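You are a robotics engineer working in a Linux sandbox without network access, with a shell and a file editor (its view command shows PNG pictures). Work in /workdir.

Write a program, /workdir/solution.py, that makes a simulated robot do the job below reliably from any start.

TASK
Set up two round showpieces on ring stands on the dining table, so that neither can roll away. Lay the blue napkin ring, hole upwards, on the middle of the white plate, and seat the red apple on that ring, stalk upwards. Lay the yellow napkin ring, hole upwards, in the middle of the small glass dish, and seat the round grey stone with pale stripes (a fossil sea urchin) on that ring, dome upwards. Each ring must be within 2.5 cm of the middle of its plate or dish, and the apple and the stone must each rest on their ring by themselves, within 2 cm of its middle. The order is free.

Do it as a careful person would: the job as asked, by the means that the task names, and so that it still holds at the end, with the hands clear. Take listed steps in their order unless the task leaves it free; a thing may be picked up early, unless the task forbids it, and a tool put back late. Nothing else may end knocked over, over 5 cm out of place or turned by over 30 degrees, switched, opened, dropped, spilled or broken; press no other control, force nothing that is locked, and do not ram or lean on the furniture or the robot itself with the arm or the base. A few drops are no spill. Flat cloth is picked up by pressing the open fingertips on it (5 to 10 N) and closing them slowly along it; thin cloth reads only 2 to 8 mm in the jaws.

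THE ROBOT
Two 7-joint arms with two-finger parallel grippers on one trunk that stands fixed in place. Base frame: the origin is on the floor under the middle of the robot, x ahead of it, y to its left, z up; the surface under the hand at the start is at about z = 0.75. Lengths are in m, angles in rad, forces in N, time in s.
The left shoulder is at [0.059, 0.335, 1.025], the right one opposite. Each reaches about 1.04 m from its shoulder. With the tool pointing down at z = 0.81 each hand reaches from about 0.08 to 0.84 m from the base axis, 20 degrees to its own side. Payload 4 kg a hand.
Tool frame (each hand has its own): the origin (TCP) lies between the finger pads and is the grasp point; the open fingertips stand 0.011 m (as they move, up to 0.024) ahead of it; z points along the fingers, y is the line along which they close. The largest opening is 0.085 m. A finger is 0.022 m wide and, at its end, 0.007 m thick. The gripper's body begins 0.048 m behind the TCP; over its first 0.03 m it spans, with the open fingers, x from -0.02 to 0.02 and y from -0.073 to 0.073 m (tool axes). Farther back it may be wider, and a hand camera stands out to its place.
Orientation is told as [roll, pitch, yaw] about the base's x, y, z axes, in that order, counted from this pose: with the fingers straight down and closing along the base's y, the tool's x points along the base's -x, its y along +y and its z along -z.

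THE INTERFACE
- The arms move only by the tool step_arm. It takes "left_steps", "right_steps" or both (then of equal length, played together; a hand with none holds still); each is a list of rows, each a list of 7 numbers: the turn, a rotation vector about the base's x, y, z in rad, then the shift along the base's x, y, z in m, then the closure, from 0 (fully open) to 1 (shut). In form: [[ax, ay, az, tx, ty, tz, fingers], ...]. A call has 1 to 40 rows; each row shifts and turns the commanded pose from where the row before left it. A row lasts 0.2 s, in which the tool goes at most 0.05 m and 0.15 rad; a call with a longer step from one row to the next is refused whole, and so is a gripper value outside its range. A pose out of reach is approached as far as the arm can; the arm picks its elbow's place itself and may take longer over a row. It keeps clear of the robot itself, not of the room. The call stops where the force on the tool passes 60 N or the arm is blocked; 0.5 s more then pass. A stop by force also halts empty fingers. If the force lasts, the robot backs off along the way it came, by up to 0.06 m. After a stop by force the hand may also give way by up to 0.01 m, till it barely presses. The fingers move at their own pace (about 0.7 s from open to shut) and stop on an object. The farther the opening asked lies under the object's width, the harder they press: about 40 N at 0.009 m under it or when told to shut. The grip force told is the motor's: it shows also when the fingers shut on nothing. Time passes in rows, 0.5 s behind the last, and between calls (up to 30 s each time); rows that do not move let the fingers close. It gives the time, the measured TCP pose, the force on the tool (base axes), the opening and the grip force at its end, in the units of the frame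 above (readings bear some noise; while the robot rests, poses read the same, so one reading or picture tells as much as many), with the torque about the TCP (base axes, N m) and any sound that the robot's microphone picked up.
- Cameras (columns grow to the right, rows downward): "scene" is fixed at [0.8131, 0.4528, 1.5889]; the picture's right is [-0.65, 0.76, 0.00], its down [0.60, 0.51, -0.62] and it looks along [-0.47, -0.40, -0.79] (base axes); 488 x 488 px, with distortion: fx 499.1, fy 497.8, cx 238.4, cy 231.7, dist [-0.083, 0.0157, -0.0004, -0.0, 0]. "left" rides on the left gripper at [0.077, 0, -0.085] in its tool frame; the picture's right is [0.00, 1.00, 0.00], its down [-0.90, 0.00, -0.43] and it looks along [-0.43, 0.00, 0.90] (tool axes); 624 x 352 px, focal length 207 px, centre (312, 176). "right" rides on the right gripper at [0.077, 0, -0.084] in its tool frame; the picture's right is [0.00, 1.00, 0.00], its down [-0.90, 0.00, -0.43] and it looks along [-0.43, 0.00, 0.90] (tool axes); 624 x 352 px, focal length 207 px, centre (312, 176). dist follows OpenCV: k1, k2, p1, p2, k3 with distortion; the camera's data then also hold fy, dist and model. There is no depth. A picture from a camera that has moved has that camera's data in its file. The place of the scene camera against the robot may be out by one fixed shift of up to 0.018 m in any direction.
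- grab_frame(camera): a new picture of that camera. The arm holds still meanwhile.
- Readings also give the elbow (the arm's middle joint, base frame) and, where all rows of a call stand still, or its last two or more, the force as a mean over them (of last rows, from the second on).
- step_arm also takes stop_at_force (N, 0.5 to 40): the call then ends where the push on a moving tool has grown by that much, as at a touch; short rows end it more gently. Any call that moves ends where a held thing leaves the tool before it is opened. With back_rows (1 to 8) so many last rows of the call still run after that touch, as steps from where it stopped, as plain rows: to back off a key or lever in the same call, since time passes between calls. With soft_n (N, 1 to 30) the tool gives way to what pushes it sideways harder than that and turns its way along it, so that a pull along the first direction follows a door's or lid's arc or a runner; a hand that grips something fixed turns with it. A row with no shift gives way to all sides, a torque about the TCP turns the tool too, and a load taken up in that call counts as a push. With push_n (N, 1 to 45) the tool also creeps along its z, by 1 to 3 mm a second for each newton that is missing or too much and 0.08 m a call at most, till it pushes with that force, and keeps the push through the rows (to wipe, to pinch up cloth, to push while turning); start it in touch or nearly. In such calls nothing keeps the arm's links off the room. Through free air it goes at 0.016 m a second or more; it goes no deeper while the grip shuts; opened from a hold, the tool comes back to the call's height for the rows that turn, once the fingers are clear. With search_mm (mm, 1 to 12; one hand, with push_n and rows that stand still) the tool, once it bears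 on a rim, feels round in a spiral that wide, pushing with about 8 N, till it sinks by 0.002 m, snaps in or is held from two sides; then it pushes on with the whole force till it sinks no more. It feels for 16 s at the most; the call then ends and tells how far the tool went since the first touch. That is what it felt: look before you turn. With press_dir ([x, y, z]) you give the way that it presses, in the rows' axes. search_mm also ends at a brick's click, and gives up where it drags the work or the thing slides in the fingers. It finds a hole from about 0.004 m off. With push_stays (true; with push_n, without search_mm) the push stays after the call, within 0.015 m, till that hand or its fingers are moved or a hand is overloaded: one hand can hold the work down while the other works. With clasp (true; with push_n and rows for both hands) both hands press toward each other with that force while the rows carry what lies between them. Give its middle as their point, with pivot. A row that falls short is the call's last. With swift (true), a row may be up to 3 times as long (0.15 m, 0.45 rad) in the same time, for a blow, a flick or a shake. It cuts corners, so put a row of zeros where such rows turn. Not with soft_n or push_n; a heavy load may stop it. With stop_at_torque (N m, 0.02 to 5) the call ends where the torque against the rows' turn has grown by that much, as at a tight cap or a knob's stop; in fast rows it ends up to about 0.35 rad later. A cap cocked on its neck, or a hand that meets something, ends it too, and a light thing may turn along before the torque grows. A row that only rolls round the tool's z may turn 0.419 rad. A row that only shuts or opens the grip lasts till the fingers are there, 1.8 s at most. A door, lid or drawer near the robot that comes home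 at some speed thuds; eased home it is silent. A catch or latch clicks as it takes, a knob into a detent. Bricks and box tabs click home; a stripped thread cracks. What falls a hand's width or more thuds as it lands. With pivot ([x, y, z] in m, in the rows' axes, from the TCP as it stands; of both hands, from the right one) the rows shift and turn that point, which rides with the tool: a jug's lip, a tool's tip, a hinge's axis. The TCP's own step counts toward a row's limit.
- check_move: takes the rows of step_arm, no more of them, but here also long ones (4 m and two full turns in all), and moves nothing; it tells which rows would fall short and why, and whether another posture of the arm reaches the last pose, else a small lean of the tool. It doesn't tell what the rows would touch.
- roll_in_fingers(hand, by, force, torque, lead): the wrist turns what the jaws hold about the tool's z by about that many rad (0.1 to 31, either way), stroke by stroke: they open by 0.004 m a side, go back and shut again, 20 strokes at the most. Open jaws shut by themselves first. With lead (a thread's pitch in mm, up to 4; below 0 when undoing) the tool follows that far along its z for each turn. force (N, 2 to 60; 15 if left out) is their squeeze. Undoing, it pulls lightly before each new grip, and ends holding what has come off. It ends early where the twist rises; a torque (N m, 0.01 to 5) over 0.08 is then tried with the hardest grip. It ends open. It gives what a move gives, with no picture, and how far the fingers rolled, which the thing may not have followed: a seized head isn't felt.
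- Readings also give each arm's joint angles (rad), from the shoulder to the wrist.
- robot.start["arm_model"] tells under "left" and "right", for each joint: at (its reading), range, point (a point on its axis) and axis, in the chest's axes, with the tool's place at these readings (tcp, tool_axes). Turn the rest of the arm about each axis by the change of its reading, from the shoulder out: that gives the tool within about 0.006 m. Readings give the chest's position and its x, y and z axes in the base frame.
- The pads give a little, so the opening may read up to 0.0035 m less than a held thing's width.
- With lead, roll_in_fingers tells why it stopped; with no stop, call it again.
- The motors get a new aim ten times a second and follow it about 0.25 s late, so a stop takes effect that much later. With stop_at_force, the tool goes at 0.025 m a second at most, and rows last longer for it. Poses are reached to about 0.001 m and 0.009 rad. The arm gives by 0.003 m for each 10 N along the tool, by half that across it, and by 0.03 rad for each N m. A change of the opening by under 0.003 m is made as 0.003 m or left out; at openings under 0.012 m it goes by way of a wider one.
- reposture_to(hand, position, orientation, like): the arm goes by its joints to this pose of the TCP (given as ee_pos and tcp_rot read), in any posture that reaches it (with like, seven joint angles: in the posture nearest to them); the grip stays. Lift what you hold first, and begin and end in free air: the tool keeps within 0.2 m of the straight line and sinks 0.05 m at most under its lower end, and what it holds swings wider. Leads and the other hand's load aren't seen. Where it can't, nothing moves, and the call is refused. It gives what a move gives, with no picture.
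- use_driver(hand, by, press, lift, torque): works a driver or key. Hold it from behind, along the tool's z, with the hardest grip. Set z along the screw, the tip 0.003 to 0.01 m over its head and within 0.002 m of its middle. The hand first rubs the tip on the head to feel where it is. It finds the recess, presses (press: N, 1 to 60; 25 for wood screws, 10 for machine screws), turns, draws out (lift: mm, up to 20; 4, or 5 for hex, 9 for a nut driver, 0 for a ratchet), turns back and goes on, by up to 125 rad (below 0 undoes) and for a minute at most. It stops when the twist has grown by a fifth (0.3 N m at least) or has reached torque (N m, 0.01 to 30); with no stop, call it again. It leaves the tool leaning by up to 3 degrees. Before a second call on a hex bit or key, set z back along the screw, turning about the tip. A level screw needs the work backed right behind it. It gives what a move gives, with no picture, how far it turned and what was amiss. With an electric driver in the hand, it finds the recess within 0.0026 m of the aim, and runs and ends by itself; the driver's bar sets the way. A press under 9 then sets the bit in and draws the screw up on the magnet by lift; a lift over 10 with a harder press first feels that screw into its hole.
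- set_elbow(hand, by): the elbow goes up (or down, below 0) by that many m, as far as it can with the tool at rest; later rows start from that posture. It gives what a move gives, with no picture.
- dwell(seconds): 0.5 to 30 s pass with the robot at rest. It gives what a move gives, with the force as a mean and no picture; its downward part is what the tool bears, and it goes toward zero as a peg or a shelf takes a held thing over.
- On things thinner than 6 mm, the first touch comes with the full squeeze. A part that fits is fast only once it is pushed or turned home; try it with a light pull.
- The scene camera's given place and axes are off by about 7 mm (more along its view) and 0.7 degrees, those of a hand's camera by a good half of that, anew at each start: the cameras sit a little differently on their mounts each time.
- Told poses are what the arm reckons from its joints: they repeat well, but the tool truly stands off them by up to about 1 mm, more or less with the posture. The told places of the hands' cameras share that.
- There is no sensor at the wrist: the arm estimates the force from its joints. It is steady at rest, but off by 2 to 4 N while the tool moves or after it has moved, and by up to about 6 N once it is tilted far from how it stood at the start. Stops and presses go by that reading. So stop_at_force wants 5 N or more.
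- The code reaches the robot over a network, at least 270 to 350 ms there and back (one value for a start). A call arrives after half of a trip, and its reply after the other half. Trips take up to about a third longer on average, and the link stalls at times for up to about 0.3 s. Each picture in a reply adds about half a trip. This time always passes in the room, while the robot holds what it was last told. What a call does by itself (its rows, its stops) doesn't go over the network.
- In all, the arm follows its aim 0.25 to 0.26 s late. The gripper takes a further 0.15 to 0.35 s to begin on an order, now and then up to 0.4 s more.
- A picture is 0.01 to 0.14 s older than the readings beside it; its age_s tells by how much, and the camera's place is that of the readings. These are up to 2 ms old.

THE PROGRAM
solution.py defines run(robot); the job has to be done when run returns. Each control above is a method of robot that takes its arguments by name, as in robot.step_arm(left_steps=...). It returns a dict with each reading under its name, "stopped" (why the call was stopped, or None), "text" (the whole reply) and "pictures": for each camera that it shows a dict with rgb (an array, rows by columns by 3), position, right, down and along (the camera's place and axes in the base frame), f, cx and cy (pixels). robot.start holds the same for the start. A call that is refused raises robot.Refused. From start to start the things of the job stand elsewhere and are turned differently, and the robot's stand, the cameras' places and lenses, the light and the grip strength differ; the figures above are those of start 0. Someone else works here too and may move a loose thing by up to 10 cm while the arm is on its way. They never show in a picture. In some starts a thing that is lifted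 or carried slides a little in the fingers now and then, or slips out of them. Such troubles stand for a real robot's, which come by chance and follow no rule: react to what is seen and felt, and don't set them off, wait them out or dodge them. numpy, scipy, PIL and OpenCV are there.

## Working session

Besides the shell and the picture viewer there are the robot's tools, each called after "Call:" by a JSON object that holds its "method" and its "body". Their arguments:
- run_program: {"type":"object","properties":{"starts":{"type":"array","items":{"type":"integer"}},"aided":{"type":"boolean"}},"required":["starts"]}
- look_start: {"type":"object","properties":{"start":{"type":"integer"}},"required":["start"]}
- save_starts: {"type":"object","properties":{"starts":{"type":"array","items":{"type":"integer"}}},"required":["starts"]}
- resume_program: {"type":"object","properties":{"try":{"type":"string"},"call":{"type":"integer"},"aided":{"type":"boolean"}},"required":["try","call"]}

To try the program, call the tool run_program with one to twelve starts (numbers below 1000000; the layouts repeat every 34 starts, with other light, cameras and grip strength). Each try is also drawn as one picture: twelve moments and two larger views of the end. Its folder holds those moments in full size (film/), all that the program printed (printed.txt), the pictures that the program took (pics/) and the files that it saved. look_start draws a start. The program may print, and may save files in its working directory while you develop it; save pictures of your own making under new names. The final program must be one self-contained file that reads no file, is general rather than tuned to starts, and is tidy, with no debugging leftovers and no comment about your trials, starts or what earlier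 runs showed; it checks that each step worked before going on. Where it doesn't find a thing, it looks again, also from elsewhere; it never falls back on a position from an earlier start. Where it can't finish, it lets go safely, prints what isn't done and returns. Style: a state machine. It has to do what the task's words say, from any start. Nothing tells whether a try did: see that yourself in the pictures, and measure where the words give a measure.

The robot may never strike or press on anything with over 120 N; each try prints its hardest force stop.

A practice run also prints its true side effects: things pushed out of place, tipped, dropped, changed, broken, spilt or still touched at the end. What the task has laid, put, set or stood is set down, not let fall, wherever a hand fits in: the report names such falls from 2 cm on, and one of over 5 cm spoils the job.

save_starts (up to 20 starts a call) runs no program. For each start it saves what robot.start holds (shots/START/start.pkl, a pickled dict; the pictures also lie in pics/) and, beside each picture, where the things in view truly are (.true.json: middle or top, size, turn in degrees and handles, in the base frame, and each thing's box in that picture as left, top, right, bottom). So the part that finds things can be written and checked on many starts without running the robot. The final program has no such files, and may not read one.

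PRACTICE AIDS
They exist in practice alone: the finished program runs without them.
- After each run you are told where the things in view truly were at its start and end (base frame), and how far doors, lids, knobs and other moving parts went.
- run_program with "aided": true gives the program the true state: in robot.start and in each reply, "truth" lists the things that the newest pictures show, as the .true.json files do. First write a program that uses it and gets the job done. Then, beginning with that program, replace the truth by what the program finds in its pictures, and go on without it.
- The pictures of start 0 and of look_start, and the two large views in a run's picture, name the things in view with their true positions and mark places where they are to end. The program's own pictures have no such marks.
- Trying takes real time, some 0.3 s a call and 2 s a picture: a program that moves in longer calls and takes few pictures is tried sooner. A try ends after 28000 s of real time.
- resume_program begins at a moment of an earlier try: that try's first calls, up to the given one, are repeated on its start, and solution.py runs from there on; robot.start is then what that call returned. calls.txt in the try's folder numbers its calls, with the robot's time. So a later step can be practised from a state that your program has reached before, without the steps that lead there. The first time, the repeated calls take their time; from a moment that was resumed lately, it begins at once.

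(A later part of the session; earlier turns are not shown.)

```bash
cd /workdir; ls runs/002_start0 runs/002_start0/pics | head -40; cut -c1-420 runs/002_start0/printed.txt | head -130; head -5 runs/002_start0/calls.txt | cut -c1-200
```

```text
runs/002_start0:
calls.txt
film
film.png
pics
printed.txt
solution.py

runs/002_start0/pics:
000_left.json
000_left.png
000_right.json
000_right.png
000_scene.json
000_scene.png
002_right.json
002_right.png
dict_keys(['stopped', 'text', 'time_s', 'left_ee_pos', 'left_tcp_rot', 'left_contact_force', 'left_moment', 'left_gripper_width', 'left_gripper_force', 'left_joint angles', 'left_elbow', 'right_ee_pos', 'right_tcp_rot', 'right_contact_force', 'right_moment', 'right_gripper_width', 'right_gripper_force', 'right_joint angles', 'right_elbow', 'chest position', 'chest axes', 'truth', 'pictures', 'arm_model'])
['Refused', 'start']
go [ 0.45 -0.42  0.85] 3.3 [0.4509, -0.4207, 0.8489] [0.003, 0.0, 0.0] F [-0.6, 0.6, -1.6] w 0.0851 0.2 None []
time_s: 3.3
left_ee_pos: [0.4994, 0.2138, 1.0455]
left_tcp_rot: [0.0, 0.0, 0.004]
left_contact_force: [-0.4, -0.5, -0.1]
left_moment: [0.2, -0.24, 0.03]
left_gripper_width: 0.0851
left_gripper_force: 0.0
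left_joint angles: [-0.213, 0.452, -0.737, 1.4, 0.302, 1.405, 2.615]
left_elbow: [0.2342, 0.3749, 1.405]
right_ee_pos: [0.4509, -0.4207, 0.8489]
right_tcp_rot: [0.003, 0.0, 0.0]
right_contact_force: [-0.6, 0.6, -1.6]
right_moment: [-0.21, 0.01, 0.1]
right_gripper_width: 0.0851
right_gripper_force: 0.2
right_joint angles: [-0.731, 0.609, -0.721, 1.927, 0.543, 0.812, 2.854]
right_elbow: [0.232, -0.4929, 1.3719]
right joints allow a turn about the tool's z of: [6.283, -0.873]
chest position: [0.0001, -0.0001, 1.0248]
chest axes: [[1.0, 0.0, 0.0], [0.0, 1.0, 0.0001], [0.0, -0.0001, 1.0]]
dict_keys(['stopped', 'text', 'time_s', 'left_ee_pos', 'left_tcp_rot', 'left_contact_force', 'left_moment', 'left_gripper_width', 'left_gripper_force', 'left_joint angles', 'left_elbow', 'right_ee_pos', 'right_tcp_rot', 'right_contact_force', 'right_moment', 'right_gripper_width', 'right_gripper_force', 'right_joint angles', 'right_elbow', "right joints allow a turn about the tool's z of", 'chest position', 'chest ax
[{'name': 'napkin ring', 'centre': [0.45, -0.25, 0.763], 'size': [0.046, 0.046, 0.026], 'yaw': 90.0, 'tilt': 0, 'foot_top_z': [0.75, 0.776]}, {'name': 'table plate', 'top': [0.455, 0.04, 0.755], 'size': [0.111, 0.111], 'yaw': 90.0}, {'name': 'apple', 'centre': [0.64, 0.18, 0.787], 'size': [0.075, 0.075, 0.065], 'yaw': 90.0, 'tilt': 0, 'foot_top_z': [0.754, 0.819]}, {'name': 'napkin ring', 'centre': [0.539, 0.381, 0.7
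taken
dict_keys(['stopped', 'text', 'taken', 'truth', 'pictures'])
[{'name': 'napkin ring', 'centre': [0.45, -0.25, 0.763], 'size': [0.046, 0.046, 0.026], 'yaw': 90.0, 'tilt': 0, 'foot_top_z': [0.75, 0.776]}, {'name': 'table plate', 'top': [0.455, 0.04, 0.755], 'size': [0.111, 0.111], 'yaw': 90.0}, {'name': 'apple', 'centre': [0.64, 0.18, 0.787], 'size': [0.075, 0.075, 0.065], 'yaw': 90.0, 'tilt': 0, 'foot_top_z': [0.754, 0.819]}, {'name': 'napkin ring', 'centre': [0.539, 0.381, 0.7
grip 0.00 5.0 [0.4508, -0.4202, 0.8494] [0.001, 0.0, 0.002] F [-0.1, 0.1, -0.8] w 0.0851 0.2 None []
go [ 0.45 -0.42  0.78] 6.5 [0.4485, -0.4199, 0.7798] [0.002, 0.0, 0.002] F [-1.6, 0.0, 1.1] w 0.0851 0.0 None []
go [ 0.45  -0.42   0.745] 9.1 [0.4498, -0.4195, 0.7607] [0.0, 0.002, -0.007] F [-0.6, -0.3, 2.7] w 0.0851 0.3 stopped in row 9 (right hand): the force on the tool changed by as much as was asked; the commanded pose now lies on the row's line, as far along as the tool got []
time_s: 9.1
left_ee_pos: [0.4994, 0.2139, 1.0454]
left_tcp_rot: [0.0, 0.002, 0.004]
left_contact_force: [0.1, 0.5, -0.2]
left_moment: [0.05, -0.19, 0.09]
left_gripper_width: 0.0851
left_gripper_force: 0.1
left_joint angles: [-0.213, 0.452, -0.737, 1.4, 0.302, 1.405, 2.615]
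left_elbow: [0.2342, 0.3749, 1.405]
right_ee_pos: [0.4498, -0.4195, 0.7607]
right_tcp_rot: [0.0, 0.002, -0.007]
right_contact_force: [-0.6, -0.3, 2.7]
right_moment: [-0.06, -0.05, 0.18]
right_gripper_width: 0.0851
right_gripper_force: 0.3
right_joint angles: [-0.607, 0.764, -0.552, 2.0, 0.721, 0.581, 2.69]
right_elbow: [0.293, -0.5, 1.3309]
right joints allow a turn about the tool's z of: [6.283, -0.698]
chest position: [0.0001, -0.0001, 1.0248]
chest axes: [[1.0, 0.0, 0.0], [0.0, 1.0, 0.0], [0.0, 0.0, 1.0]]
stopped in row 9 (right hand): the force on the tool changed by as much as was asked; the commanded pose now lies on the row's line, as far along as the tool got
dwell 10.5 [0.45, -0.4197, 0.7607] [0.0, 0.0, -0.007] F [-0.6, -0.5, 2.1] w 0.0851 0.1 None []
up 0.01 11.6 [0.4502, -0.4202, 0.7705] [0.0, 0.0, -0.005] F [-0.5, -1.1, 1.8] w 0.0851 0.0 None []
go [ 0.45 -0.42  0.8 ] 12.7 [0.4498, -0.42, 0.8005] [0.002, -0.001, 0.002] F [-1.3, -0.8, 0.3] w 0.0851 0.1 None []
grip 0.10 14.1 [0.4497, -0.4199, 0.8001] [0.002, 0.0, 0.002] F [-1.4, -0.9, 0.3] w 0.0772 0.0 None []
go [ 0.45 -0.42  0.78] 15.4 [0.4499, -0.4197, 0.7799] [-0.003, -0.002, 0.0] F [-0.3, -2.0, 0.2] w 0.0772 0.2 None []
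go [ 0.45  -0.42   0.745] 17.9 [0.4507, -0.4185, 0.7669] [0.002, -0.002, 0.003] F [-2.2, -0.5, 4.7] w 0.0684 0.0 stopped in row 8 (right hand): the force on the tool changed by as much as was asked; the commanded pose now lies on the row's line, as far along as the tool got []
dwell 19.3 [0.4504, -0.4202, 0.7641] [0.0, -0.002, 0.003] F [-0.5, -1.4, 2.9] w 0.0769 0.4 None []
up 0.01 20.3 [0.4496, -0.4201, 0.7738] [0.0, -0.002, 0.003] F [-0.6, 0.4, -0.6] w 0.0763 0.1 None []
go [ 0.45 -0.42  0.8 ] 21.4 [0.4502, -0.42, 0.8] [-0.005, 0.003, -0.005] F [-1.1, -2.1, 0.5] w 0.0763 0.1 None []
grip 0.30 23.0 [0.4502, -0.4199, 0.7996] [-0.005, 0.003, -0.005] F [-1.4, -2.4, 0.3] w 0.0596 0.0 None []
go [ 0.45 -0.42  0.78] 24.1 [0.45, -0.4199, 0.7805] [0.002, 0.0, 0.002] F [-1.0, 1.3, 1.3] w 0.0596 0.0 None []
go [ 0.45  -0.42   0.745] 26.2 [0.4499, -0.4186, 0.7689] [0.002, 0.0, 0.002] F [0.6, -0.7, 0.3] w 0.0596 0.0 stopped in row 6 (right hand): the force on the tool changed by as much as was asked; the commanded pose now lies on the row's line, as far along as the tool got []
dwell 27.6 [0.4508, -0.4201, 0.7691] [0.002, 0.0, 0.002] F [0.2, -1.0, 1.6] w 0.0596 0.0 None []
up 0.01 28.6 [0.4505, -0.4199, 0.7787] [0.002, 0.0, 0.002] F [-0.8, -1.3, 0.5] w 0.0596 0.2 None []
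go [ 0.45 -0.42  0.8 ] 29.6 [0.4498, -0.4196, 0.8002] [0.002, -0.002, 0.002] F [0.5, 1.6, -1.7] w 0.0596 0.0 None []
grip 0.45 31.1 [0.4499, -0.4197, 0.8002] [0.002, 0.0, 0.002] F [0.6, 1.6, -1.7] w 0.0464 0.0 None []
go [ 0.45 -0.42  0.78] 32.1 [0.45, -0.4203, 0.7802] [0.002, 0.002, -0.007] F [-0.8, 0.1, 0.4] w 0.0464 0.1 None []
go [ 0.45  -0.42   0.745] 34.0 [0.4494, -0.4193, 0.7717] [0.0, 0.0, -0.007] F [1.2, 0.0, 0.5] w 0.0464 0.1 stopped in row 5 (right hand): the force on the tool changed by as much as was asked; the commanded pose now lies on the row's line, as far along as the tool got []
dwell 35.4 [0.4495, -0.4196, 0.7717] [0.0, 0.0, -0.007] F [1.2, -0.3, 0.1] w 0.0464 0.1 None []
up 0.01 36.4 [0.4496, -0.4202, 0.7817] [0.0, 0.0, -0.005] F [1.1, -1.9, 0.7] w 0.0464 0.1 None []
go [ 0.45 -0.42  0.8 ] 37.5 [0.4498, -0.4201, 0.7998] [0.0, -0.002, 0.002] F [-0.4, -0.3, 1.5] w 0.0464 0.1 None []
grip 0.50 39.0 [0.4499, -0.4201, 0.7997] [0.002, 0.0, 0.002] F [-0.7, -0.3, 0.5] w 0.0425 0.0 None []
go [ 0.45 -0.42  0.78] 40.2 [0.4502, -0.42, 0.7791] [-0.003, -0.002, 0.0] F [1.2, 1.0, -0.2] w 0.0425 0.0 None []
go [ 0.45  -0.42   0.745] 42.0 [0.4507, -0.4193, 0.7722] [-0.003, -0.002, 0.0] F [-1.0, -1.5, 1.1] w 0.0425 0.0 stopped in row 5 (right hand): the force on the tool changed by as much as was asked; the commanded pose now lies on the row's line, as far along as the tool got []
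dwell 43.3 [0.4508, -0.4194, 0.7722] [-0.003, -0.004, 0.0] F [-1.1, -1.2, 0.5] w 0.0428 0.5 None []
up 0.01 44.4 [0.4506, -0.4196, 0.782] [-0.005, -0.004, 0.002] F [-0.4, -0.8, -1.4] w 0.0425 0.1 None []
go [ 0.45 -0.42  0.8 ] 45.5 [0.4498, -0.4201, 0.8005] [0.002, 0.003, 0.0] F [0.4, 0.0, 0.9] w 0.0425 0.1 None []
grip 0.80 47.0 [0.45, -0.4199, 0.8003] [0.002, 0.003, 0.0] F [0.6, 0.5, 0.9] w 0.0164 0.0 None []
go [ 0.45 -0.42  0.78] 48.0 [0.4501, -0.4205, 0.7803] [0.004, 0.003, 0.002] F [-1.7, -1.2, 0.4] w 0.0164 0.1 None []
go [ 0.45  -0.42   0.745] 49.8 [0.4496, -0.4203, 0.7741] [-0.003, 0.0, 0.0] F [-0.2, -1.7, 1.2] w 0.0164 0.0 stopped in row 4 (right hand): the force on the tool changed by as much as was asked; the commanded pose now lies on the row's line, as far along as the tool got []
dwell 51.1 [0.4498, -0.4202, 0.7741] [-0.003, 0.0, 0.0] F [-0.1, -1.4, 0.4] w 0.0164 0.1 None []
up 0.01 52.2 [0.4501, -0.4208, 0.7843] [-0.003, -0.002, 0.002] F [1.0, -0.5, -0.6] w 0.0164 0.1 None []
go [ 0.45 -0.42  0.8 ] 53.3 [0.4491, -0.4196, 0.8007] [0.0, 0.002, 0.0] F [-0.9, 0.2, -1.0] w 0.0164 0.1 None []
grip 1.00 54.7 [0.4496, -0.4195, 0.7999] [0.002, 0.002, 0.0] F [-0.8, -0.5, -0.7] w 0.0 32.2 None []
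go [ 0.45 -0.42  0.78] 55.7 [0.4506, -0.4195, 0.7796] [0.002, 0.003, 0.0] F [-1.8, -0.2, 1.2] w 0.0 31.9 None []
go [ 0.45  -0.42   0.745] 57.5 [0.4496, -0.4205, 0.7738] [0.0, 0.002, -0.002] F [-1.6, -0.1, 3.5] w 0.0 31.9 stopped in row 5 (right hand): the force on the tool changed by as much as was asked; the commanded pose now lies on the row's line, as far along as the tool got []
dwell 58.8 [0.4499, -0.4206, 0.7738] [0.0, 0.002, -0.002] F [-1.2, -0.1, 3.0] w 0.0 32.4 None []
up 0.01 59.9 [0.4498, -0.4199, 0.7843] [-0.002, 0.0, -0.002] F [0.0, 0.6, 0.1] w 0.0 31.8 None []
go [ 0.45 -0.42  0.8 ] 61.1 [0.4504, -0.4202, 0.7994] [-0.002, 0.002, -0.002] F [-2.3, -1.0, 1.1] w 0.0 31.7 None []
grip 0.00 62.9 [0.4504, -0.4203, 0.7994] [0.0, 0.002, -0.002] F [-2.2, -1.0, 1.1] w 0.0851 0.0 None []
left [0.82, -0.07, 0.775] left hand would fall short: row 1 (row 1: joint 4 at its end (1 is at the shoulder); short by 0.169 m and 0.0 rad; no clear posture reaches the last pose from here)
left [0.79, 0.08, 0.95] left hand would fall short: row 1 (row 1: joint 4 at its end (1 is at the shoulder); short by 0.087 m and 0.0 rad; no clear posture reaches the last pose from here; it does with the tool turned by [0.0, -0.524, 0.0] rad about the base axes)
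left [0.87, 0.0, 0.95] left hand would fall short: row 1 (row 1: joint 4 at its end (1 is at the shoulder); short by 0.2 m and 0.0 rad; no clear posture reaches the last pose from here)
left [0.92, -0.07, 0.775] left hand would fall short: row 1 (row 1: joint 4 at its end (1 is at the shoulder); short by 0.272 m and 0.0 rad; no clear posture reaches the last pose from here)
right [0.82, -0.07, 0.775] right hand would fall short: row 1 (row 1: joint 4 at its end (1 is at the shoulder); short by 0.078 m and 0.0 rad; no clear posture reaches the last pose from here; it does with the tool turned by [0.367, -0.367, 0.0] rad about the base axes)
right [0.79, 0.08, 0.8] right hand would fall short: row 1 (row 1: joint 4 at its end (1 is at the shoulder); short by 0.118 m and 0.0 rad; no clear posture reaches the last pose from here)
right [0.79, 0.18, 0.9] right hand would fall short: row 1 (row 1: joint 4 at its end (1 is at the shoulder); short by 0.197 m and 0.0 rad; no clear posture reaches the last pose from here)
left [0.45, -0.3, 0.78] left hand would fall short: row 1 (row 1: joint 4 at its end (1 is at the shoulder); short by 0.01 m and 0.0 rad; no clear posture reaches the last pose from here; it does with the tool turned by [-0.262, 0.0, 0.0] rad about the base axes)
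left [0.6, -0.35, 0.78] left hand would fall short: row 1 (row 1: joint 4 at its end (1 is at the shoulder); short by 0.189 m and 0.0 rad; no clear posture reaches the last pose from here)
right [0.5, 0.35, 0.78] right hand would fall short: row 1 (row 1: the arm would meet the other arm; short by 0.252 m and 0.0 rad; no clear posture reaches the last pose from here; it does with the tool turned by [0.367, -0.367, 0.0] rad about the base axes)
{'stopped': None, 'text': 'right hand would fall short: row 1 (row 1: the arm would meet the other arm; short by 0.252 m and 0.0 rad; no clear posture reaches the last pose from here; it does with the tool turned by [0.367, -0.367, 0.0] rad about the base axes)', 'right hand would fall short': 'row 1 (row 1: the arm would meet the other arm; short by 0.252 m and 0.0 rad; no clear posture reaches the last pose from he
1 3.3 s step_arm
2 3.7 s grab_frame
3 5.0 s step_arm
4 6.5 s step_arm
5 9.1 s step_arm
```

```bash
cd /workdir; cat > dev/lib.py <<'E'
import json,pickle,cv2,numpy as np
from scipy.spatial.transform import Rotation as Rot
R0=np.diag([-1.,1,-1])
def start(s): return pickle.load(open(f'/workdir/shots/{s}/start.pkl','rb'))
def proj(p,P):
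    P=np.atleast_2d(P)-p['position']
    x,y,z=P@p['right'],P@p['down'],P@p['along']
    x,y=x/z,y/z
    if 'dist' in p:
        k=p['dist']; r=x*x+y*y; g=1+k[0]*r+k[1]*r*r+k[4]*r**3
        x,y=x*g+2*k[2]*x*y+k[3]*(r+2*x*x),y*g+k[2]*(r+2*y*y)+2*k[3]*x*y
    return np.c_[p['cx']+p['f']*x,p['cy']+p.get('fy',p['f'])*y]
def grid(ims,nc):
    ims=list(ims)
    while len(ims)%nc: ims.append(np.zeros_like(ims[0]))
    return np.vstack([np.hstack(ims[i:i+nc]) for i in range(0,len(ims),nc)])
E
python3 - <<'E'
import sys; sys.path.insert(0,'dev')
from lib import *
ims=[]
for s,h in [(9,'left'),(18,'left'),(5,'left'),(12,'right'),(13,'right'),(16,'left')]:
    d=start(s); p=d['pictures']['scene']; t=np.array(d[h+'_ee_pos'])
    c=proj(p,t+[0,0,0.1])[0]; sc=p['f']/np.linalg.norm(t+[0,0,.1]-p['position']); k=600/(0.34*sc)
    M=np.array([[k,0,300-k*c[0]],[0,k,300-k*c[1]]])
    im=cv2.warpAffine(p['rgb'][...,::-1],M,(600,600),flags=cv2.INTER_CUBIC)
    im=(255*(im/255.)**0.7).astype(np.uint8)
    for q,col in [(t,(0,255,0)),(d['pictures'][h]['position'],(255,0,0)),(t+[0,0,.05],(0,0,255)),(t+[0,0,.1],(0,0,255)),(t+[0,0,.15],(0,0,255)),(t+[0,0,.2],(0,0,255))]:
        u=M@np.r_[proj(p,q)[0],1]; cv2.circle(im,tuple(u.astype(int)),4,col,-1)
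    ims.append(im)
cv2.imwrite('dev/m1.png',grid(ims,3))
for s in range(20):
    d=start(s)
    for h in ['left','right']:
        p=d['pictures'][h]; R=Rot.from_euler('xyz',d[h+'_tcp_rot']).as_matrix()@R0
        print(s,h,np.round(R.T@(p['position']-d[h+'_ee_pos']),4),np.round(R.T@p['along'],3),p['f'],p['rgb'].shape,p.get('dist'),np.round(d['arm_model'][h]['point'][1],3),d[h+'_joint angles'][6], d['chest position'][2])
E
```

```text
0 left [ 0.0769  0.0012 -0.0856] [-0.431 -0.001  0.903] 206.8 (352, 624, 3) None [0.059 0.335 0.   ] 2.615 1.0248
0 right [ 0.0768 -0.     -0.0841] [-0.43  -0.     0.903] 206.8 (352, 624, 3) None [ 0.06  -0.335  0.   ] 2.464 1.0248
1 left [ 0.0761  0.0008 -0.0856] [-0.43  -0.     0.903] 206.8 (352, 624, 3) None [0.059 0.335 0.   ] 2.705 1.0247
1 right [ 0.0767  0.     -0.0845] [-0.43  -0.001  0.903] 206.8 (352, 624, 3) None [ 0.058 -0.335  0.   ] 2.443 1.0247
2 left [ 0.0782  0.0002 -0.086 ] [-0.43   0.002  0.903] 206.8 (352, 624, 3) None [0.059 0.335 0.   ] 2.538 1.0248
2 right [ 0.0767 -0.0002 -0.0844] [-0.429  0.002  0.903] 206.8 (352, 624, 3) None [ 0.06  -0.335  0.   ] 2.48 1.0248
3 left [ 0.0777 -0.0007 -0.0857] [-0.43  -0.     0.903] 206.8 (352, 624, 3) None [0.058 0.335 0.   ] 2.412 1.0248
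3 right [ 0.0769  0.0001 -0.0844] [-0.43   0.001  0.903] 206.8 (352, 624, 3) None [ 0.059 -0.335  0.   ] 2.512 1.0248
4 left [ 0.0766  0.0012 -0.0859] [-0.43   0.002  0.903] 206.8 (352, 624, 3) None [0.06  0.335 0.   ] 2.555 1.0247
4 right [ 0.0769  0.0001 -0.0845] [-0.429  0.     0.903] 206.8 (352, 624, 3) None [ 0.057 -0.335  0.   ] 2.443 1.0247
5 left [ 0.078  -0.0004 -0.0854] [-0.43   0.     0.903] 206.8 (352, 624, 3) None [0.059 0.335 0.   ] 2.56 1.0246
5 right [ 0.0768  0.     -0.0844] [-0.431  0.001  0.902] 206.8 (352, 624, 3) None [ 0.057 -0.334  0.   ] 2.482 1.0246
6 left [ 0.0759  0.0013 -0.0857] [-0.431 -0.002  0.902] 206.8 (352, 624, 3) None [0.059 0.335 0.   ] 2.489 1.0249
6 right [ 0.0766 -0.0001 -0.0845] [-0.43  -0.001  0.903] 206.8 (352, 624, 3) None [ 0.057 -0.335  0.   ] 2.555 1.0249
7 left [ 0.076  -0.0007 -0.0857] [-0.43   0.     0.903] 206.8 (352, 624, 3) None [0.059 0.335 0.   ] 2.801 1.0246
7 right [ 0.0766  0.     -0.0845] [-0.43   0.     0.903] 206.8 (352, 624, 3) None [ 0.059 -0.335  0.   ] 2.485 1.0246
8 left [ 0.0762 -0.001  -0.0858] [-0.43  -0.001  0.903] 206.8 (352, 624, 3) None [0.061 0.335 0.   ] 2.471 1.0247
8 right [ 0.0766 -0.0002 -0.0847] [-0.43  -0.     0.903] 206.8 (352, 624, 3) None [ 0.058 -0.335  0.   ] 2.44 1.0247
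9 left [ 0.0754  0.0005 -0.0858] [-0.43  -0.001  0.903] 206.8 (352, 624, 3) None [0.058 0.335 0.   ] 2.463 1.0248
9 right [ 0.0749 -0.0002 -0.0808] [-0.43  -0.001  0.903] 206.8 (352, 624, 3) None [ 0.059 -0.335  0.   ] 2.463 1.0248
10 left [ 0.076   0.0007 -0.0856] [-0.43   0.     0.903] 206.8 (352, 624, 3) None [0.06  0.335 0.   ] 2.559 1.0249
10 right [ 0.0766 -0.0001 -0.0845] [-0.43   0.     0.903] 206.8 (352, 624, 3) None [ 0.058 -0.335  0.   ] 2.471 1.0249
11 left [ 0.0763 -0.0004 -0.0854] [-0.429 -0.     0.904] 206.8 (352, 624, 3) None [0.059 0.335 0.   ] 2.616 1.0248
11 right [ 0.0771  0.0001 -0.0844] [-0.43  -0.     0.903] 206.8 (352, 624, 3) None [ 0.06  -0.335  0.   ] 2.487 1.0248
12 left [ 0.0753  0.0001 -0.086 ] [-0.43  -0.002  0.903] 206.8 (352, 624, 3) None [0.06  0.335 0.   ] 2.538 1.0249
12 right [ 0.0768  0.0001 -0.0843] [-0.431 -0.001  0.902] 206.8 (352, 624, 3) None [ 0.057 -0.334  0.   ] 2.419 1.0249
13 left [ 0.0756 -0.0004 -0.0856] [-0.43  -0.002  0.903] 206.8 (352, 624, 3) None [0.059 0.335 0.   ] 2.574 1.0247
13 right [ 0.0766 -0.0001 -0.0846] [-0.428 -0.     0.904] 206.8 (352, 624, 3) None [ 0.057 -0.334  0.   ] 2.475 1.0247
14 left [ 0.0764 -0.0013 -0.0855] [-0.43  -0.001  0.903] 206.8 (352, 624, 3) None [0.059 0.335 0.   ] 2.606 1.0249
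14 right [ 0.0768  0.0001 -0.0846] [-0.431 -0.001  0.902] 206.8 (352, 624, 3) None [ 0.059 -0.335  0.   ] 2.562 1.0249
15 left [ 0.0779 -0.0008 -0.0859] [-0.43  -0.001  0.903] 206.8 (352, 624, 3) None [0.059 0.335 0.   ] 2.806 1.0247
15 right [ 0.0769  0.0002 -0.0844] [-0.43  -0.001  0.903] 206.8 (352, 624, 3) None [ 0.057 -0.335  0.   ] 2.435 1.0247
16 left [ 0.0777 -0.0011 -0.086 ] [-0.43  -0.     0.903] 206.8 (352, 624, 3) None [0.058 0.335 0.   ] 2.309 1.0249
16 right [ 0.0769 -0.0001 -0.0844] [-0.429  0.     0.903] 206.8 (352, 624, 3) None [ 0.059 -0.335  0.   ] 2.527 1.0249
17 left [ 0.0777  0.0004 -0.0855] [-0.431 -0.001  0.903] 206.8 (352, 624, 3) None [0.059 0.335 0.   ] 2.847 1.0247
17 right [ 0.077  -0.0002 -0.0842] [-0.431 -0.     0.902] 206.8 (352, 624, 3) None [ 0.059 -0.335  0.   ] 2.543 1.0247
18 left [ 0.0764  0.0016 -0.0851] [-0.43  -0.     0.903] 206.8 (352, 624, 3) None [0.06  0.335 0.   ] 2.77 1.0248
18 right [ 0.0768  0.0004 -0.0844] [-0.43  -0.     0.903] 206.8 (352, 624, 3) None [ 0.059 -0.335  0.   ] 2.494 1.0248
19 left [ 0.0755 -0.0003 -0.0858] [-0.433  0.001  0.901] 206.8 (352, 624, 3) None [0.059 0.335 0.   ] 2.857 1.0247
19 right [ 0.0765  0.0001 -0.0845] [-0.431  0.     0.902] 206.8 (352, 624, 3) None [ 0.058 -0.335  0.   ] 2.505 1.0247
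```

View /workdir/dev/m1.png

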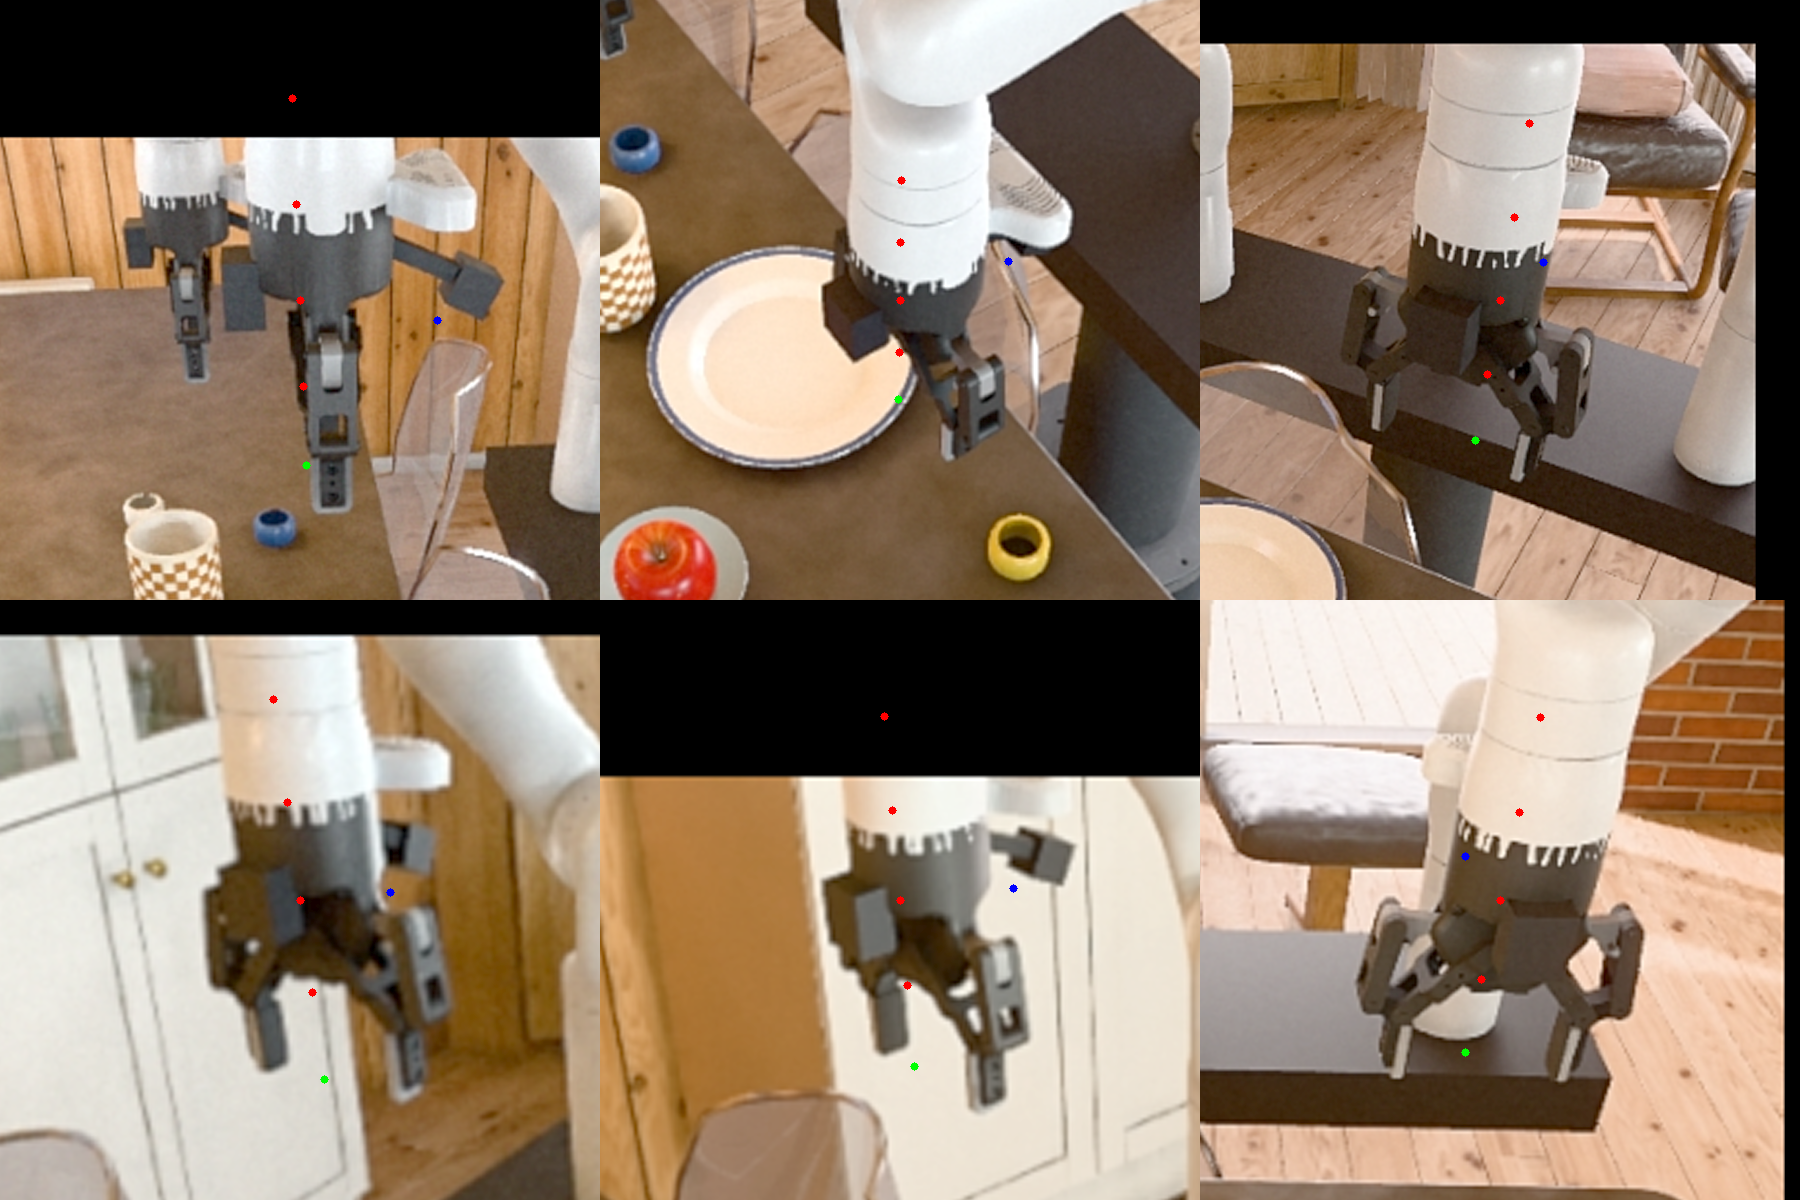

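```bash
cd /workdir; cat > dev/aided.py <<'E'
import numpy as np, pickle
from scipy.spatial.transform import Rotation
R0=np.diag([-1.,1,-1]); TABLE=0.75
def tool_axes(heading, lean):
    h=np.array([np.cos(heading),np.sin(heading),0]); up=np.array([0,0,1.])
    x=np.cos(lean)*h+np.sin(lean)*up; z=np.sin(lean)*h-np.cos(lean)*up
    return np.column_stack([x,np.cross(z,x),z])
def tip_ahead(w): return float(np.interp(w,[0,0.016,0.0425,0.0464,0.06,0.077,0.085],[0.0243,0.0241,0.0222,0.0217,0.0191,0.0143,0.011]))
class Hand:
    def __init__(s,job,name):
        s.job=job; s.name=name; st=job.reading
        s.aim=np.array(st[name+'_ee_pos']); s.aim_axes=s.axes
        m=st['arm_model'][name]
        s.shoulder=np.array(st['chest position'])+m['point'][1]
        s.heading=np.pi*np.sign(m['at'][6]*m['axis'][6][2]); s.lean=0.; s.opening=0.085
    @property
    def pos(s): return np.array(s.job.reading[s.name+'_ee_pos'])
    @property
    def axes(s): return Rotation.from_euler('xyz',s.job.reading[s.name+'_tcp_rot']).as_matrix()@R0
    @property
    def width(s): return s.job.reading[s.name+'_gripper_width']
    def rows(s,pos,heading=None,lean=None,step=0.03,n=None):
        heading=s.heading if heading is None else heading; lean=s.lean if lean is None else lean
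        d=np.array(pos)-s.aim
        n=n or int(max(1,np.ceil(np.linalg.norm(d)/step),np.ceil(np.hypot(heading-s.heading,lean-s.lean)/0.13)))
        rows=[]; A=s.aim_axes
        for i in range(1,n+1):
            B=tool_axes(s.heading+(heading-s.heading)*i/n,s.lean+(lean-s.lean)*i/n)
            rows.append([*map(float,Rotation.from_matrix(B@A.T).as_rotvec()),*map(float,d/n),float(np.clip(1-s.opening/0.085,0,1))]); A=B
        s.aim=np.array(pos,float); s.aim_axes=A; s.heading=heading; s.lean=lean
        return rows
    def move(s,pos,heading=None,lean=None,step=0.03,**kw):
        a=s.aim.copy()
        r=s.job.call('step_arm',**{s.name+'_steps':s.rows(pos,heading,lean,step)},**kw)
        if r['stopped']:
            d=s.aim-a; s.aim=a+d*np.clip((s.pos-a)@d/max(d@d,1e-12),0,1)
        print(s.name,'%.1f'%r['time_s'],'to',np.round(pos,4),'err',np.round((s.pos-pos)*1000,1),'rot %.3f'%Rotation.from_matrix(s.axes@s.aim_axes.T).magnitude(),'F',r[s.name+'_contact_force'],'w',s.width,r[s.name+'_gripper_force'],r['stopped'],[l for l in r['text'].split('\n') if not l.startswith(('time','left','right','chest','stopped'))])
        return r
    def grip(s,w):
        s.opening=w; return s.move(s.aim)
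    def bearing(s,p): return np.arctan2(p[1]-s.shoulder[1],p[0]-s.shoulder[0])
    def stretch(s,p,heading,lean): return np.linalg.norm(np.array(p)-0.3095*tool_axes(heading,lean)[:,2]-s.shoulder)
class Job:
    def __init__(s,robot):
        s.robot=robot; s.reading=robot.start; s.log=[]; s.truth=robot.start['truth']
        s.h={n:Hand(s,n) for n in('left','right')}
        s.w={}
        rings=sorted([t['centre'] for t in s.truth if t['name']=='napkin ring'],key=lambda c:c[1])
        s.w['yellow']=np.array(rings[-1]); s.w['blue']=np.array(rings[-2])
        s.update()
        for c in('scene','left','right'): s.log.append(dict(tag='start',cam=c,pic=robot.start['pictures'][c],reading={k:v for k,v in s.reading.items() if k!='pictures'},truth=s.truth,w=dict(s.w)))
    def update(s):
        for t in s.truth:
            k={'apple':'apple','fossil sea urchin':'stone','glass dish':'dish','dinner plate':'plate'}.get(t['name'])
            if t['name']=='napkin ring':
                c=np.array(t['centre'])
                for kk in('blue','yellow'):
                    if np.linalg.norm(c-s.w[kk])<0.12 and (kk=='yellow' or min(np.linalg.norm(np.array(u['centre'])-s.w[kk]) for u in s.truth if u['name']=='napkin ring')>=np.linalg.norm(c-s.w[kk])): k=kk
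            if k: s.w[k]=np.array(t['centre']); s.w[k+'_tilt']=t['tilt']
    def call(s,f,**kw):
        s.reading=getattr(s.robot,f)(**kw); return s.reading
    def look(s,cam,tag):
        r=s.robot.grab_frame(camera=cam); s.truth=r['truth']; s.update()
        s.log.append(dict(tag=tag,cam=cam,pic=r['pictures'][cam],reading=s.reading,truth=s.truth,w=dict(s.w)))
    def carry(s,hn,what,dest,grip_h,width,preopen,dest_z,half):
        h=s.h[hn]
        for _ in range(3):
            p=s.w[what].copy(); d=s.w[dest].copy()
            for lean in np.radians([15,20,25,30,35]):
                if all(h.stretch([q[0],q[1],0.90],h.bearing(q),lean)<0.715 for q in(p,d)): break
            print('--',what,'lean',np.degrees(lean))
            h.move([*h.aim[:2],max(h.aim[2],0.90)])
            hd=h.bearing(p); A=tool_axes(hd,lean)
            contact=np.array([p[0],p[1],p[2]-half+grip_h])
            ahead=tip_ahead(width)-{'apple':0.012,'stone':0.002}.get(what,0.006)
            g=contact-ahead*A[:,2]
            h.opening=preopen
            h.move([*g[:2],0.90],hd,lean); s.look(hn,what+' hover')
            h.move(g+[0,0,0.055]); s.look(hn,what+' near')
            if np.linalg.norm(s.w[what]-p)<0.002: break
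            print('MOVED',p,s.w[what])
        h.move(g,step=0.005,stop_at_force=10); s.look(hn,what+' at')
        print('before',s.w[what],p)
        h.grip(width-0.010)
        h.move(g+[0,0,0.05],step=0.015); s.w[what]=p+[0,0,0.05]; s.look(hn,what+' lifted')
        off=h.axes.T@(s.w[what]-h.pos); print('in hand',np.round(off,4),'expected',np.round(A.T@(p-g),4),s.w[what+'_tilt'])
        d=s.w[dest].copy(); hd=h.bearing(d); A=tool_axes(hd,lean)
        q=np.array([d[0],d[1],dest_z+half])-A@off
        top=max(q[2],g[2])+0.06
        back=0.04*np.array([np.cos(hd),np.sin(hd),0])
        h.move([*g[:2],top]); h.move([*(q-back)[:2],top],hd); s.w[what]=h.pos+A@off; s.look(hn,what+' short')
        h.move([*q[:2],top]); s.w[what]=h.pos+A@off; s.look(hn,what+' over')
        off=h.axes.T@(s.w[what]-h.pos); print('in hand',np.round(off,4),s.w[what+'_tilt'])
        d=s.w[dest].copy(); q=np.array([d[0],d[1],dest_z+half])-A@off
        h.move(q+[0,0,0.015],step=0.015); s.look(hn,what+' low')
        h.move(q-[0,0,0.012],step=0.001,stop_at_force=5); print('touch',h.pos[2]-q[2])
        s.look(hn,what+' touch'); print(s.w[what],s.w[what+'_tilt'])
        h.grip(min(0.085,width+0.018))
        h.move(h.aim+[0,0,0.02],step=0.01); h.move([*h.aim[:2],0.89]); s.look(hn,what+' after'); print('placed',s.w[what],s.w[what+'_tilt'],s.w[dest])
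    def park(s,hn):
        h=s.h[hn]; h.opening=0.085
        h.move([*h.aim[:2],0.92]); h.move([0.45,0.30*np.sign(h.shoulder[1]),1.0],0.,np.radians(25))
    def run(s):
        for hn in s.h:
            h=s.h[hn]; h.move([0.45,0.30*np.sign(h.shoulder[1]),1.0],0.,np.radians(25))
        for c in('scene','left','right'): s.look(c,'survey')
        s.carry('right','blue','plate',0.013,0.046,0.075,0.755,0.013); s.park('right'); s.look('scene','park'); s.look('right','park')
        s.carry('left','apple','blue',0.036,0.075,0.085,0.755+0.024,0.0325); s.look('scene','apple done')
        s.carry('left','yellow','dish',0.013,0.046,0.075,0.754,0.013)
        s.carry('left','stone','yellow',0.008,0.042,0.075,0.754+0.024,0.0135); s.park('left')
        for c in('scene','left','right'): s.look(c,'end')
def run(robot):
    j=Job(robot)
    try: j.run()
    finally: pickle.dump(j.log,open('log.pkl','wb'))
E
cp dev/aided.py solution.py
```

```text
(no output)
```

Call:
{"method": "run_program", "body": {"starts": [0,12], "aided": true}}

```text
start 0: the program ran to its end; ended at 155 s after 107 calls; force stops 0; side effects: none; picture: runs/003_start0/film.png
truly, at the start (base frame, m): napkin ring middle [0.45, -0.25, 0.763], turned 90.0 degrees; table plate top [0.455, 0.04, 0.755], turned 90.0 degrees; apple middle [0.64, 0.18, 0.787], turned 90.0 degrees; napkin ring middle [0.539, 0.381, 0.763], turned -102.0 degrees; table dish top [0.64, 0.18, 0.754], turned 90.0 degrees; fossil sea urchin middle [0.67, 0.03, 0.763], turned 90.0 degrees; chequered mug middle [0.556, -0.127, 0.8], turned -70.0 degrees; glass dish middle [0.64, 0.18, 0.766], turned 90.0 degrees; dinner plate middle [0.455, 0.04, 0.761], turned 90.0 degrees; napkin ring middle [0.6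, -0.3, 0.763], turned 90.0 degrees
truly, at the end (base frame, m): napkin ring middle [0.456, 0.04, 0.768], turned 119.0 degrees; table plate top [0.455, 0.04, 0.755], turned 90.0 degrees; apple middle [0.455, 0.038, 0.814], turned 69.0 degrees; napkin ring middle [0.637, 0.178, 0.767], turned -128.0 degrees; table dish top [0.639, 0.179, 0.754], turned 90.0 degrees; fossil sea urchin middle [0.635, 0.177, 0.793], turned 102.0 degrees; napkin ring middle [0.6, -0.3, 0.763], turned 90.0 degrees; chequered mug middle [0.556, -0.127, 0.8], turned -70.0 degrees; glass dish middle [0.639, 0.179, 0.766], turned 90.0 degrees; dinner plate middle [0.455, 0.04, 0.761], turned 90.0 degrees
rr [-1.1 -0.5  0. ] rot 0.003 F [-1.2, 0.2, 1.9] w 0.0641 0.0 None []
left 115.6 to [0.6321 0.1822 0.8023] err [-1.3 -0.8  0.3] rot 0.003 F [-0.4, 0.4, 1.0] w 0.0641 0.0 None []
left 117.1 to [0.6321 0.1822 0.89  ] err [-1.9 -0.5 -0.3] rot 0.005 F [-0.1, 0.4, 1.6] w 0.0635 0.0 None []
placed [0.637 0.178 0.767] 0 [0.639 0.179 0.766]
-- stone lean 14.999999999999998
left 118.7 to [0.6321 0.1822 0.9   ] err [-1.5 -0.5 -0.4] rot 0.005 F [0.0, -0.1, 1.1] w 0.0635 0.0 None []
left 121.1 to [0.6653 0.0323 0.9   ] err [-1.9 -0.7  0.1] rot 0.004 F [0.0, 0.7, 0.3] w 0.0749 0.1 None []
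left 123.0 to [0.6653 0.0323 0.832 ] err [-1.5 -1.   1. ] rot 0.005 F [-0.3, 0.1, 1.7] w 0.0749 0.1 None []
left 126.8 to [0.6653 0.0323 0.777 ] err [-1.7 -0.9 -0.3] rot 0.004 F [0.8, 0.2, 1.0] w 0.0749 0.1 None []
before [0.67  0.03  0.763] [0.67  0.03  0.763]
left 129.7 to [0.6653 0.0323 0.777 ] err [-1.6 -0.9 -0.2] rot 0.004 F [0.4, -0.1, 1.1] w 0.0409 30.8 None []
left 131.3 to [0.6653 0.0323 0.827 ] err [-1.4 -0.7 -0.2] rot 0.004 F [-0.4, 1.3, -0.1] w 0.0409 31.5 None []
in hand [0.0032 0.0004 0.0152] expected [0.0014 0.     0.0149] 0
left 133.0 to [0.6653 0.0323 0.8653] err [-1.6 -0.3 -0.4] rot 0.006 F [-0.4, 0.8, 0.6] w 0.0409 31.8 None []
left 135.1 to [0.5917 0.1908 0.8653] err [-2.4 -0.4 -0.1] rot 0.007 F [-0.5, -1.0, 1.1] w 0.0409 31.2 None []
left 137.1 to [0.6303 0.1803 0.8653] err [-1.8 -0.5 -0.7] rot 0.008 F [-0.9, -0.7, 1.5] w 0.0409 31.4 None []
in hand [ 0.0032 -0.      0.0139] 0
left 139.2 to [0.6305 0.1797 0.8191] err [-2.5 -0.3 -1. ] rot 0.008 F [-0.5, 0.5, 1.0] w 0.0409 31.2 None []
left 143.9 to [0.6305 0.1797 0.7921] err [-1.8 -0.4 14.8] rot 0.006 F [-0.7, 0.8, 1.8] w 0.0409 31.3 stopped in row 16 (left hand): the force on the tool changed by as much as was asked; the commanded pose now lies on the row's line, as far along as the tool got []
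touch 0.002785246938639907
[0.635 0.177 0.793] 0
left 146.0 to [0.6305 0.1797 0.8069] err [-1.7 -0.4  0. ] rot 0.007 F [-0.6, 1.0, 1.3] w 0.0605 0.1 None []
left 147.5 to [0.6305 0.1797 0.8269] err [-1.8 -0.   0.7] rot 0.007 F [-1.6, 0.6, 0.8] w 0.0605 0.0 None []
left 149.0 to [0.6305 0.1797 0.89  ] err [-2.6 -0.4 -0.1] rot 0.007 F [0.2, 0.4, 1.5] w 0.0605 0.1 None []
placed [0.635 0.177 0.793] 0 [0.637 0.178 0.767]
left 150.8 to [0.6305 0.1797 0.92  ] err [-1.9 -0.  -0.4] rot 0.004 F [0.0, 1.0, 0.7] w 0.0851 0.1 None []
left 153.3 to [0.45 0.3  1.  ] err [-2.7 -0.5  0.3] rot 0.005 F [-0.8, -0.1, 1.4] w 0.0851 0.0 None []

start 12: the program ran to its end; ended at 149 s after 107 calls; force stops 0; side effects: none; picture: runs/003_start12/film.png
truly, at the start (base frame, m): napkin ring middle [0.6, -0.35, 0.763], turned 90.0 degrees; table plate top [0.605, -0.06, 0.755], turned 90.0 degrees; apple middle [0.79, 0.08, 0.787], turned 90.0 degrees; napkin ring middle [0.613, 0.306, 0.763], turned 83.0 degrees; table dish top [0.79, 0.08, 0.754], turned 90.0 degrees; fossil sea urchin middle [0.82, -0.07, 0.763], turned 90.0 degrees; chequered mug middle [0.706, -0.227, 0.8], turned -70.0 degrees; dinner plate middle [0.605, -0.06, 0.761], turned 90.0 degrees; glass dish middle [0.79, 0.08, 0.766], turned 90.0 degrees; napkin ring middle [0.75, -0.4, 0.763], turned 90.0 degrees
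truly, at the end (base frame, m): napkin ring middle [0.604, -0.06, 0.768], turned 118.0 degrees; table plate top [0.605, -0.06, 0.755], turned 90.0 degrees; apple middle [0.604, -0.058, 0.814], turned 73.0 degrees; napkin ring middle [0.79, 0.08, 0.767], turned 66.0 degrees; table dish top [0.791, 0.08, 0.754], turned 90.0 degrees; fossil sea urchin middle [0.788, 0.08, 0.793], turned 99.0 degrees; chequered mug middle [0.706, -0.227, 0.8], turned -70.0 degrees; dinner plate middle [0.605, -0.06, 0.761], turned 90.0 degrees; napkin ring middle [0.75, -0.4, 0.763], turned 90.0 degrees
.2  0.7  0. ] rot 0.009 F [0.1, -0.4, -0.7] w 0.0648 0.1 None []
left 111.1 to [0.7855 0.081  0.8017] err [-0.1  1.2 -0.3] rot 0.008 F [0.5, -0.2, -1.9] w 0.0648 0.1 None []
left 112.5 to [0.7855 0.081  0.89  ] err [-0.9  0.3 -0.4] rot 0.008 F [0.1, 1.5, -2.9] w 0.0648 0.0 None []
placed [0.789 0.08  0.767] 0 [0.79  0.08  0.766]
-- stone lean 35.0
left 114.0 to [0.7855 0.081  0.9   ] err [-0.8  0.8 -0.7] rot 0.008 F [0.0, 1.0, -1.4] w 0.0648 0.1 None []
left 115.9 to [ 0.8098 -0.0645  0.9   ] err [-0.3  0.9 -0.2] rot 0.006 F [0.4, 1.2, -1.7] w 0.0756 0.1 None []
left 117.9 to [ 0.8098 -0.0645  0.8291] err [-0.1  0.6  0.5] rot 0.006 F [1.2, 0.1, -1.7] w 0.0756 0.1 None []
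left 121.5 to [ 0.8098 -0.0645  0.7741] err [-0.6  1.  -0.6] rot 0.006 F [0.5, 0.6, -1.4] w 0.0756 0.1 None []
before [ 0.82  -0.07   0.763] [ 0.82  -0.07   0.763]
left 123.7 to [ 0.8098 -0.0645  0.7741] err [0.1 0.9 0.2] rot 0.006 F [1.0, 0.4, 0.2] w 0.0412 41.2 None []
left 125.3 to [ 0.8098 -0.0645  0.8241] err [-0.1  1.4  0.1] rot 0.005 F [0.0, 1.3, -2.3] w 0.0412 40.7 None []
in hand [0.0032 0.0003 0.016 ] expected [ 0.0032 -0.      0.0157] 0
left 127.0 to [ 0.8098 -0.0645  0.8627] err [-0.3  1.   0.1] rot 0.004 F [1.4, 0.8, -2.6] w 0.0412 41.4 None []
left 129.1 to [0.7402 0.0974 0.8627] err [-0.7  1.  -0.1] rot 0.003 F [1.4, 0.2, -1.3] w 0.0412 41.5 None []
left 130.7 to [0.7779 0.0842 0.8627] err [-0.3  0.8 -0.9] rot 0.003 F [0.3, 1.7, -2.2] w 0.0412 41.2 None []
in hand [ 0.0034 -0.001   0.0156] 0
left 132.7 to [0.7776 0.083  0.8173] err [-0.2  0.7 -0.6] rot 0.005 F [0.0, -0.1, -1.1] w 0.0412 41.1 None []
left 137.5 to [0.7776 0.083  0.7903] err [-0.2  0.8 14.2] rot 0.005 F [1.1, 1.2, 0.0] w 0.0412 41.1 stopped in row 18 (left hand): the force on the tool changed by as much as was asked; the commanded pose now lies on the row's line, as far along as the tool got []
touch 0.0021772593458747602
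[0.788 0.08  0.794] 0
left 139.3 to [0.7776 0.083  0.8045] err [-0.2  0.7  0. ] rot 0.005 F [1.1, 0.9, -0.7] w 0.06 0.2 None []
left 140.8 to [0.7776 0.083  0.8245] err [-0.4  1.   0.4] rot 0.005 F [0.3, 0.2, -2.8] w 0.06 0.0 None []
left 142.1 to [0.7776 0.083  0.89  ] err [-0.5  0.9 -0.4] rot 0.003 F [0.4, 0.8, -2.0] w 0.06 0.1 None []
placed [0.788 0.08  0.793] 0 [0.79  0.08  0.767]
left 143.8 to [0.7776 0.083  0.92  ] err [-0.1  1.4 -1. ] rot 0.004 F [-0.6, -0.1, -0.4] w 0.0848 0.1 None []
left 147.5 to [0.45 0.3  1.  ] err [0.1 0.9 0. ] rot 0.004 F [0.8, -0.1, -1.4] w 0.0848 0.0 None []
```

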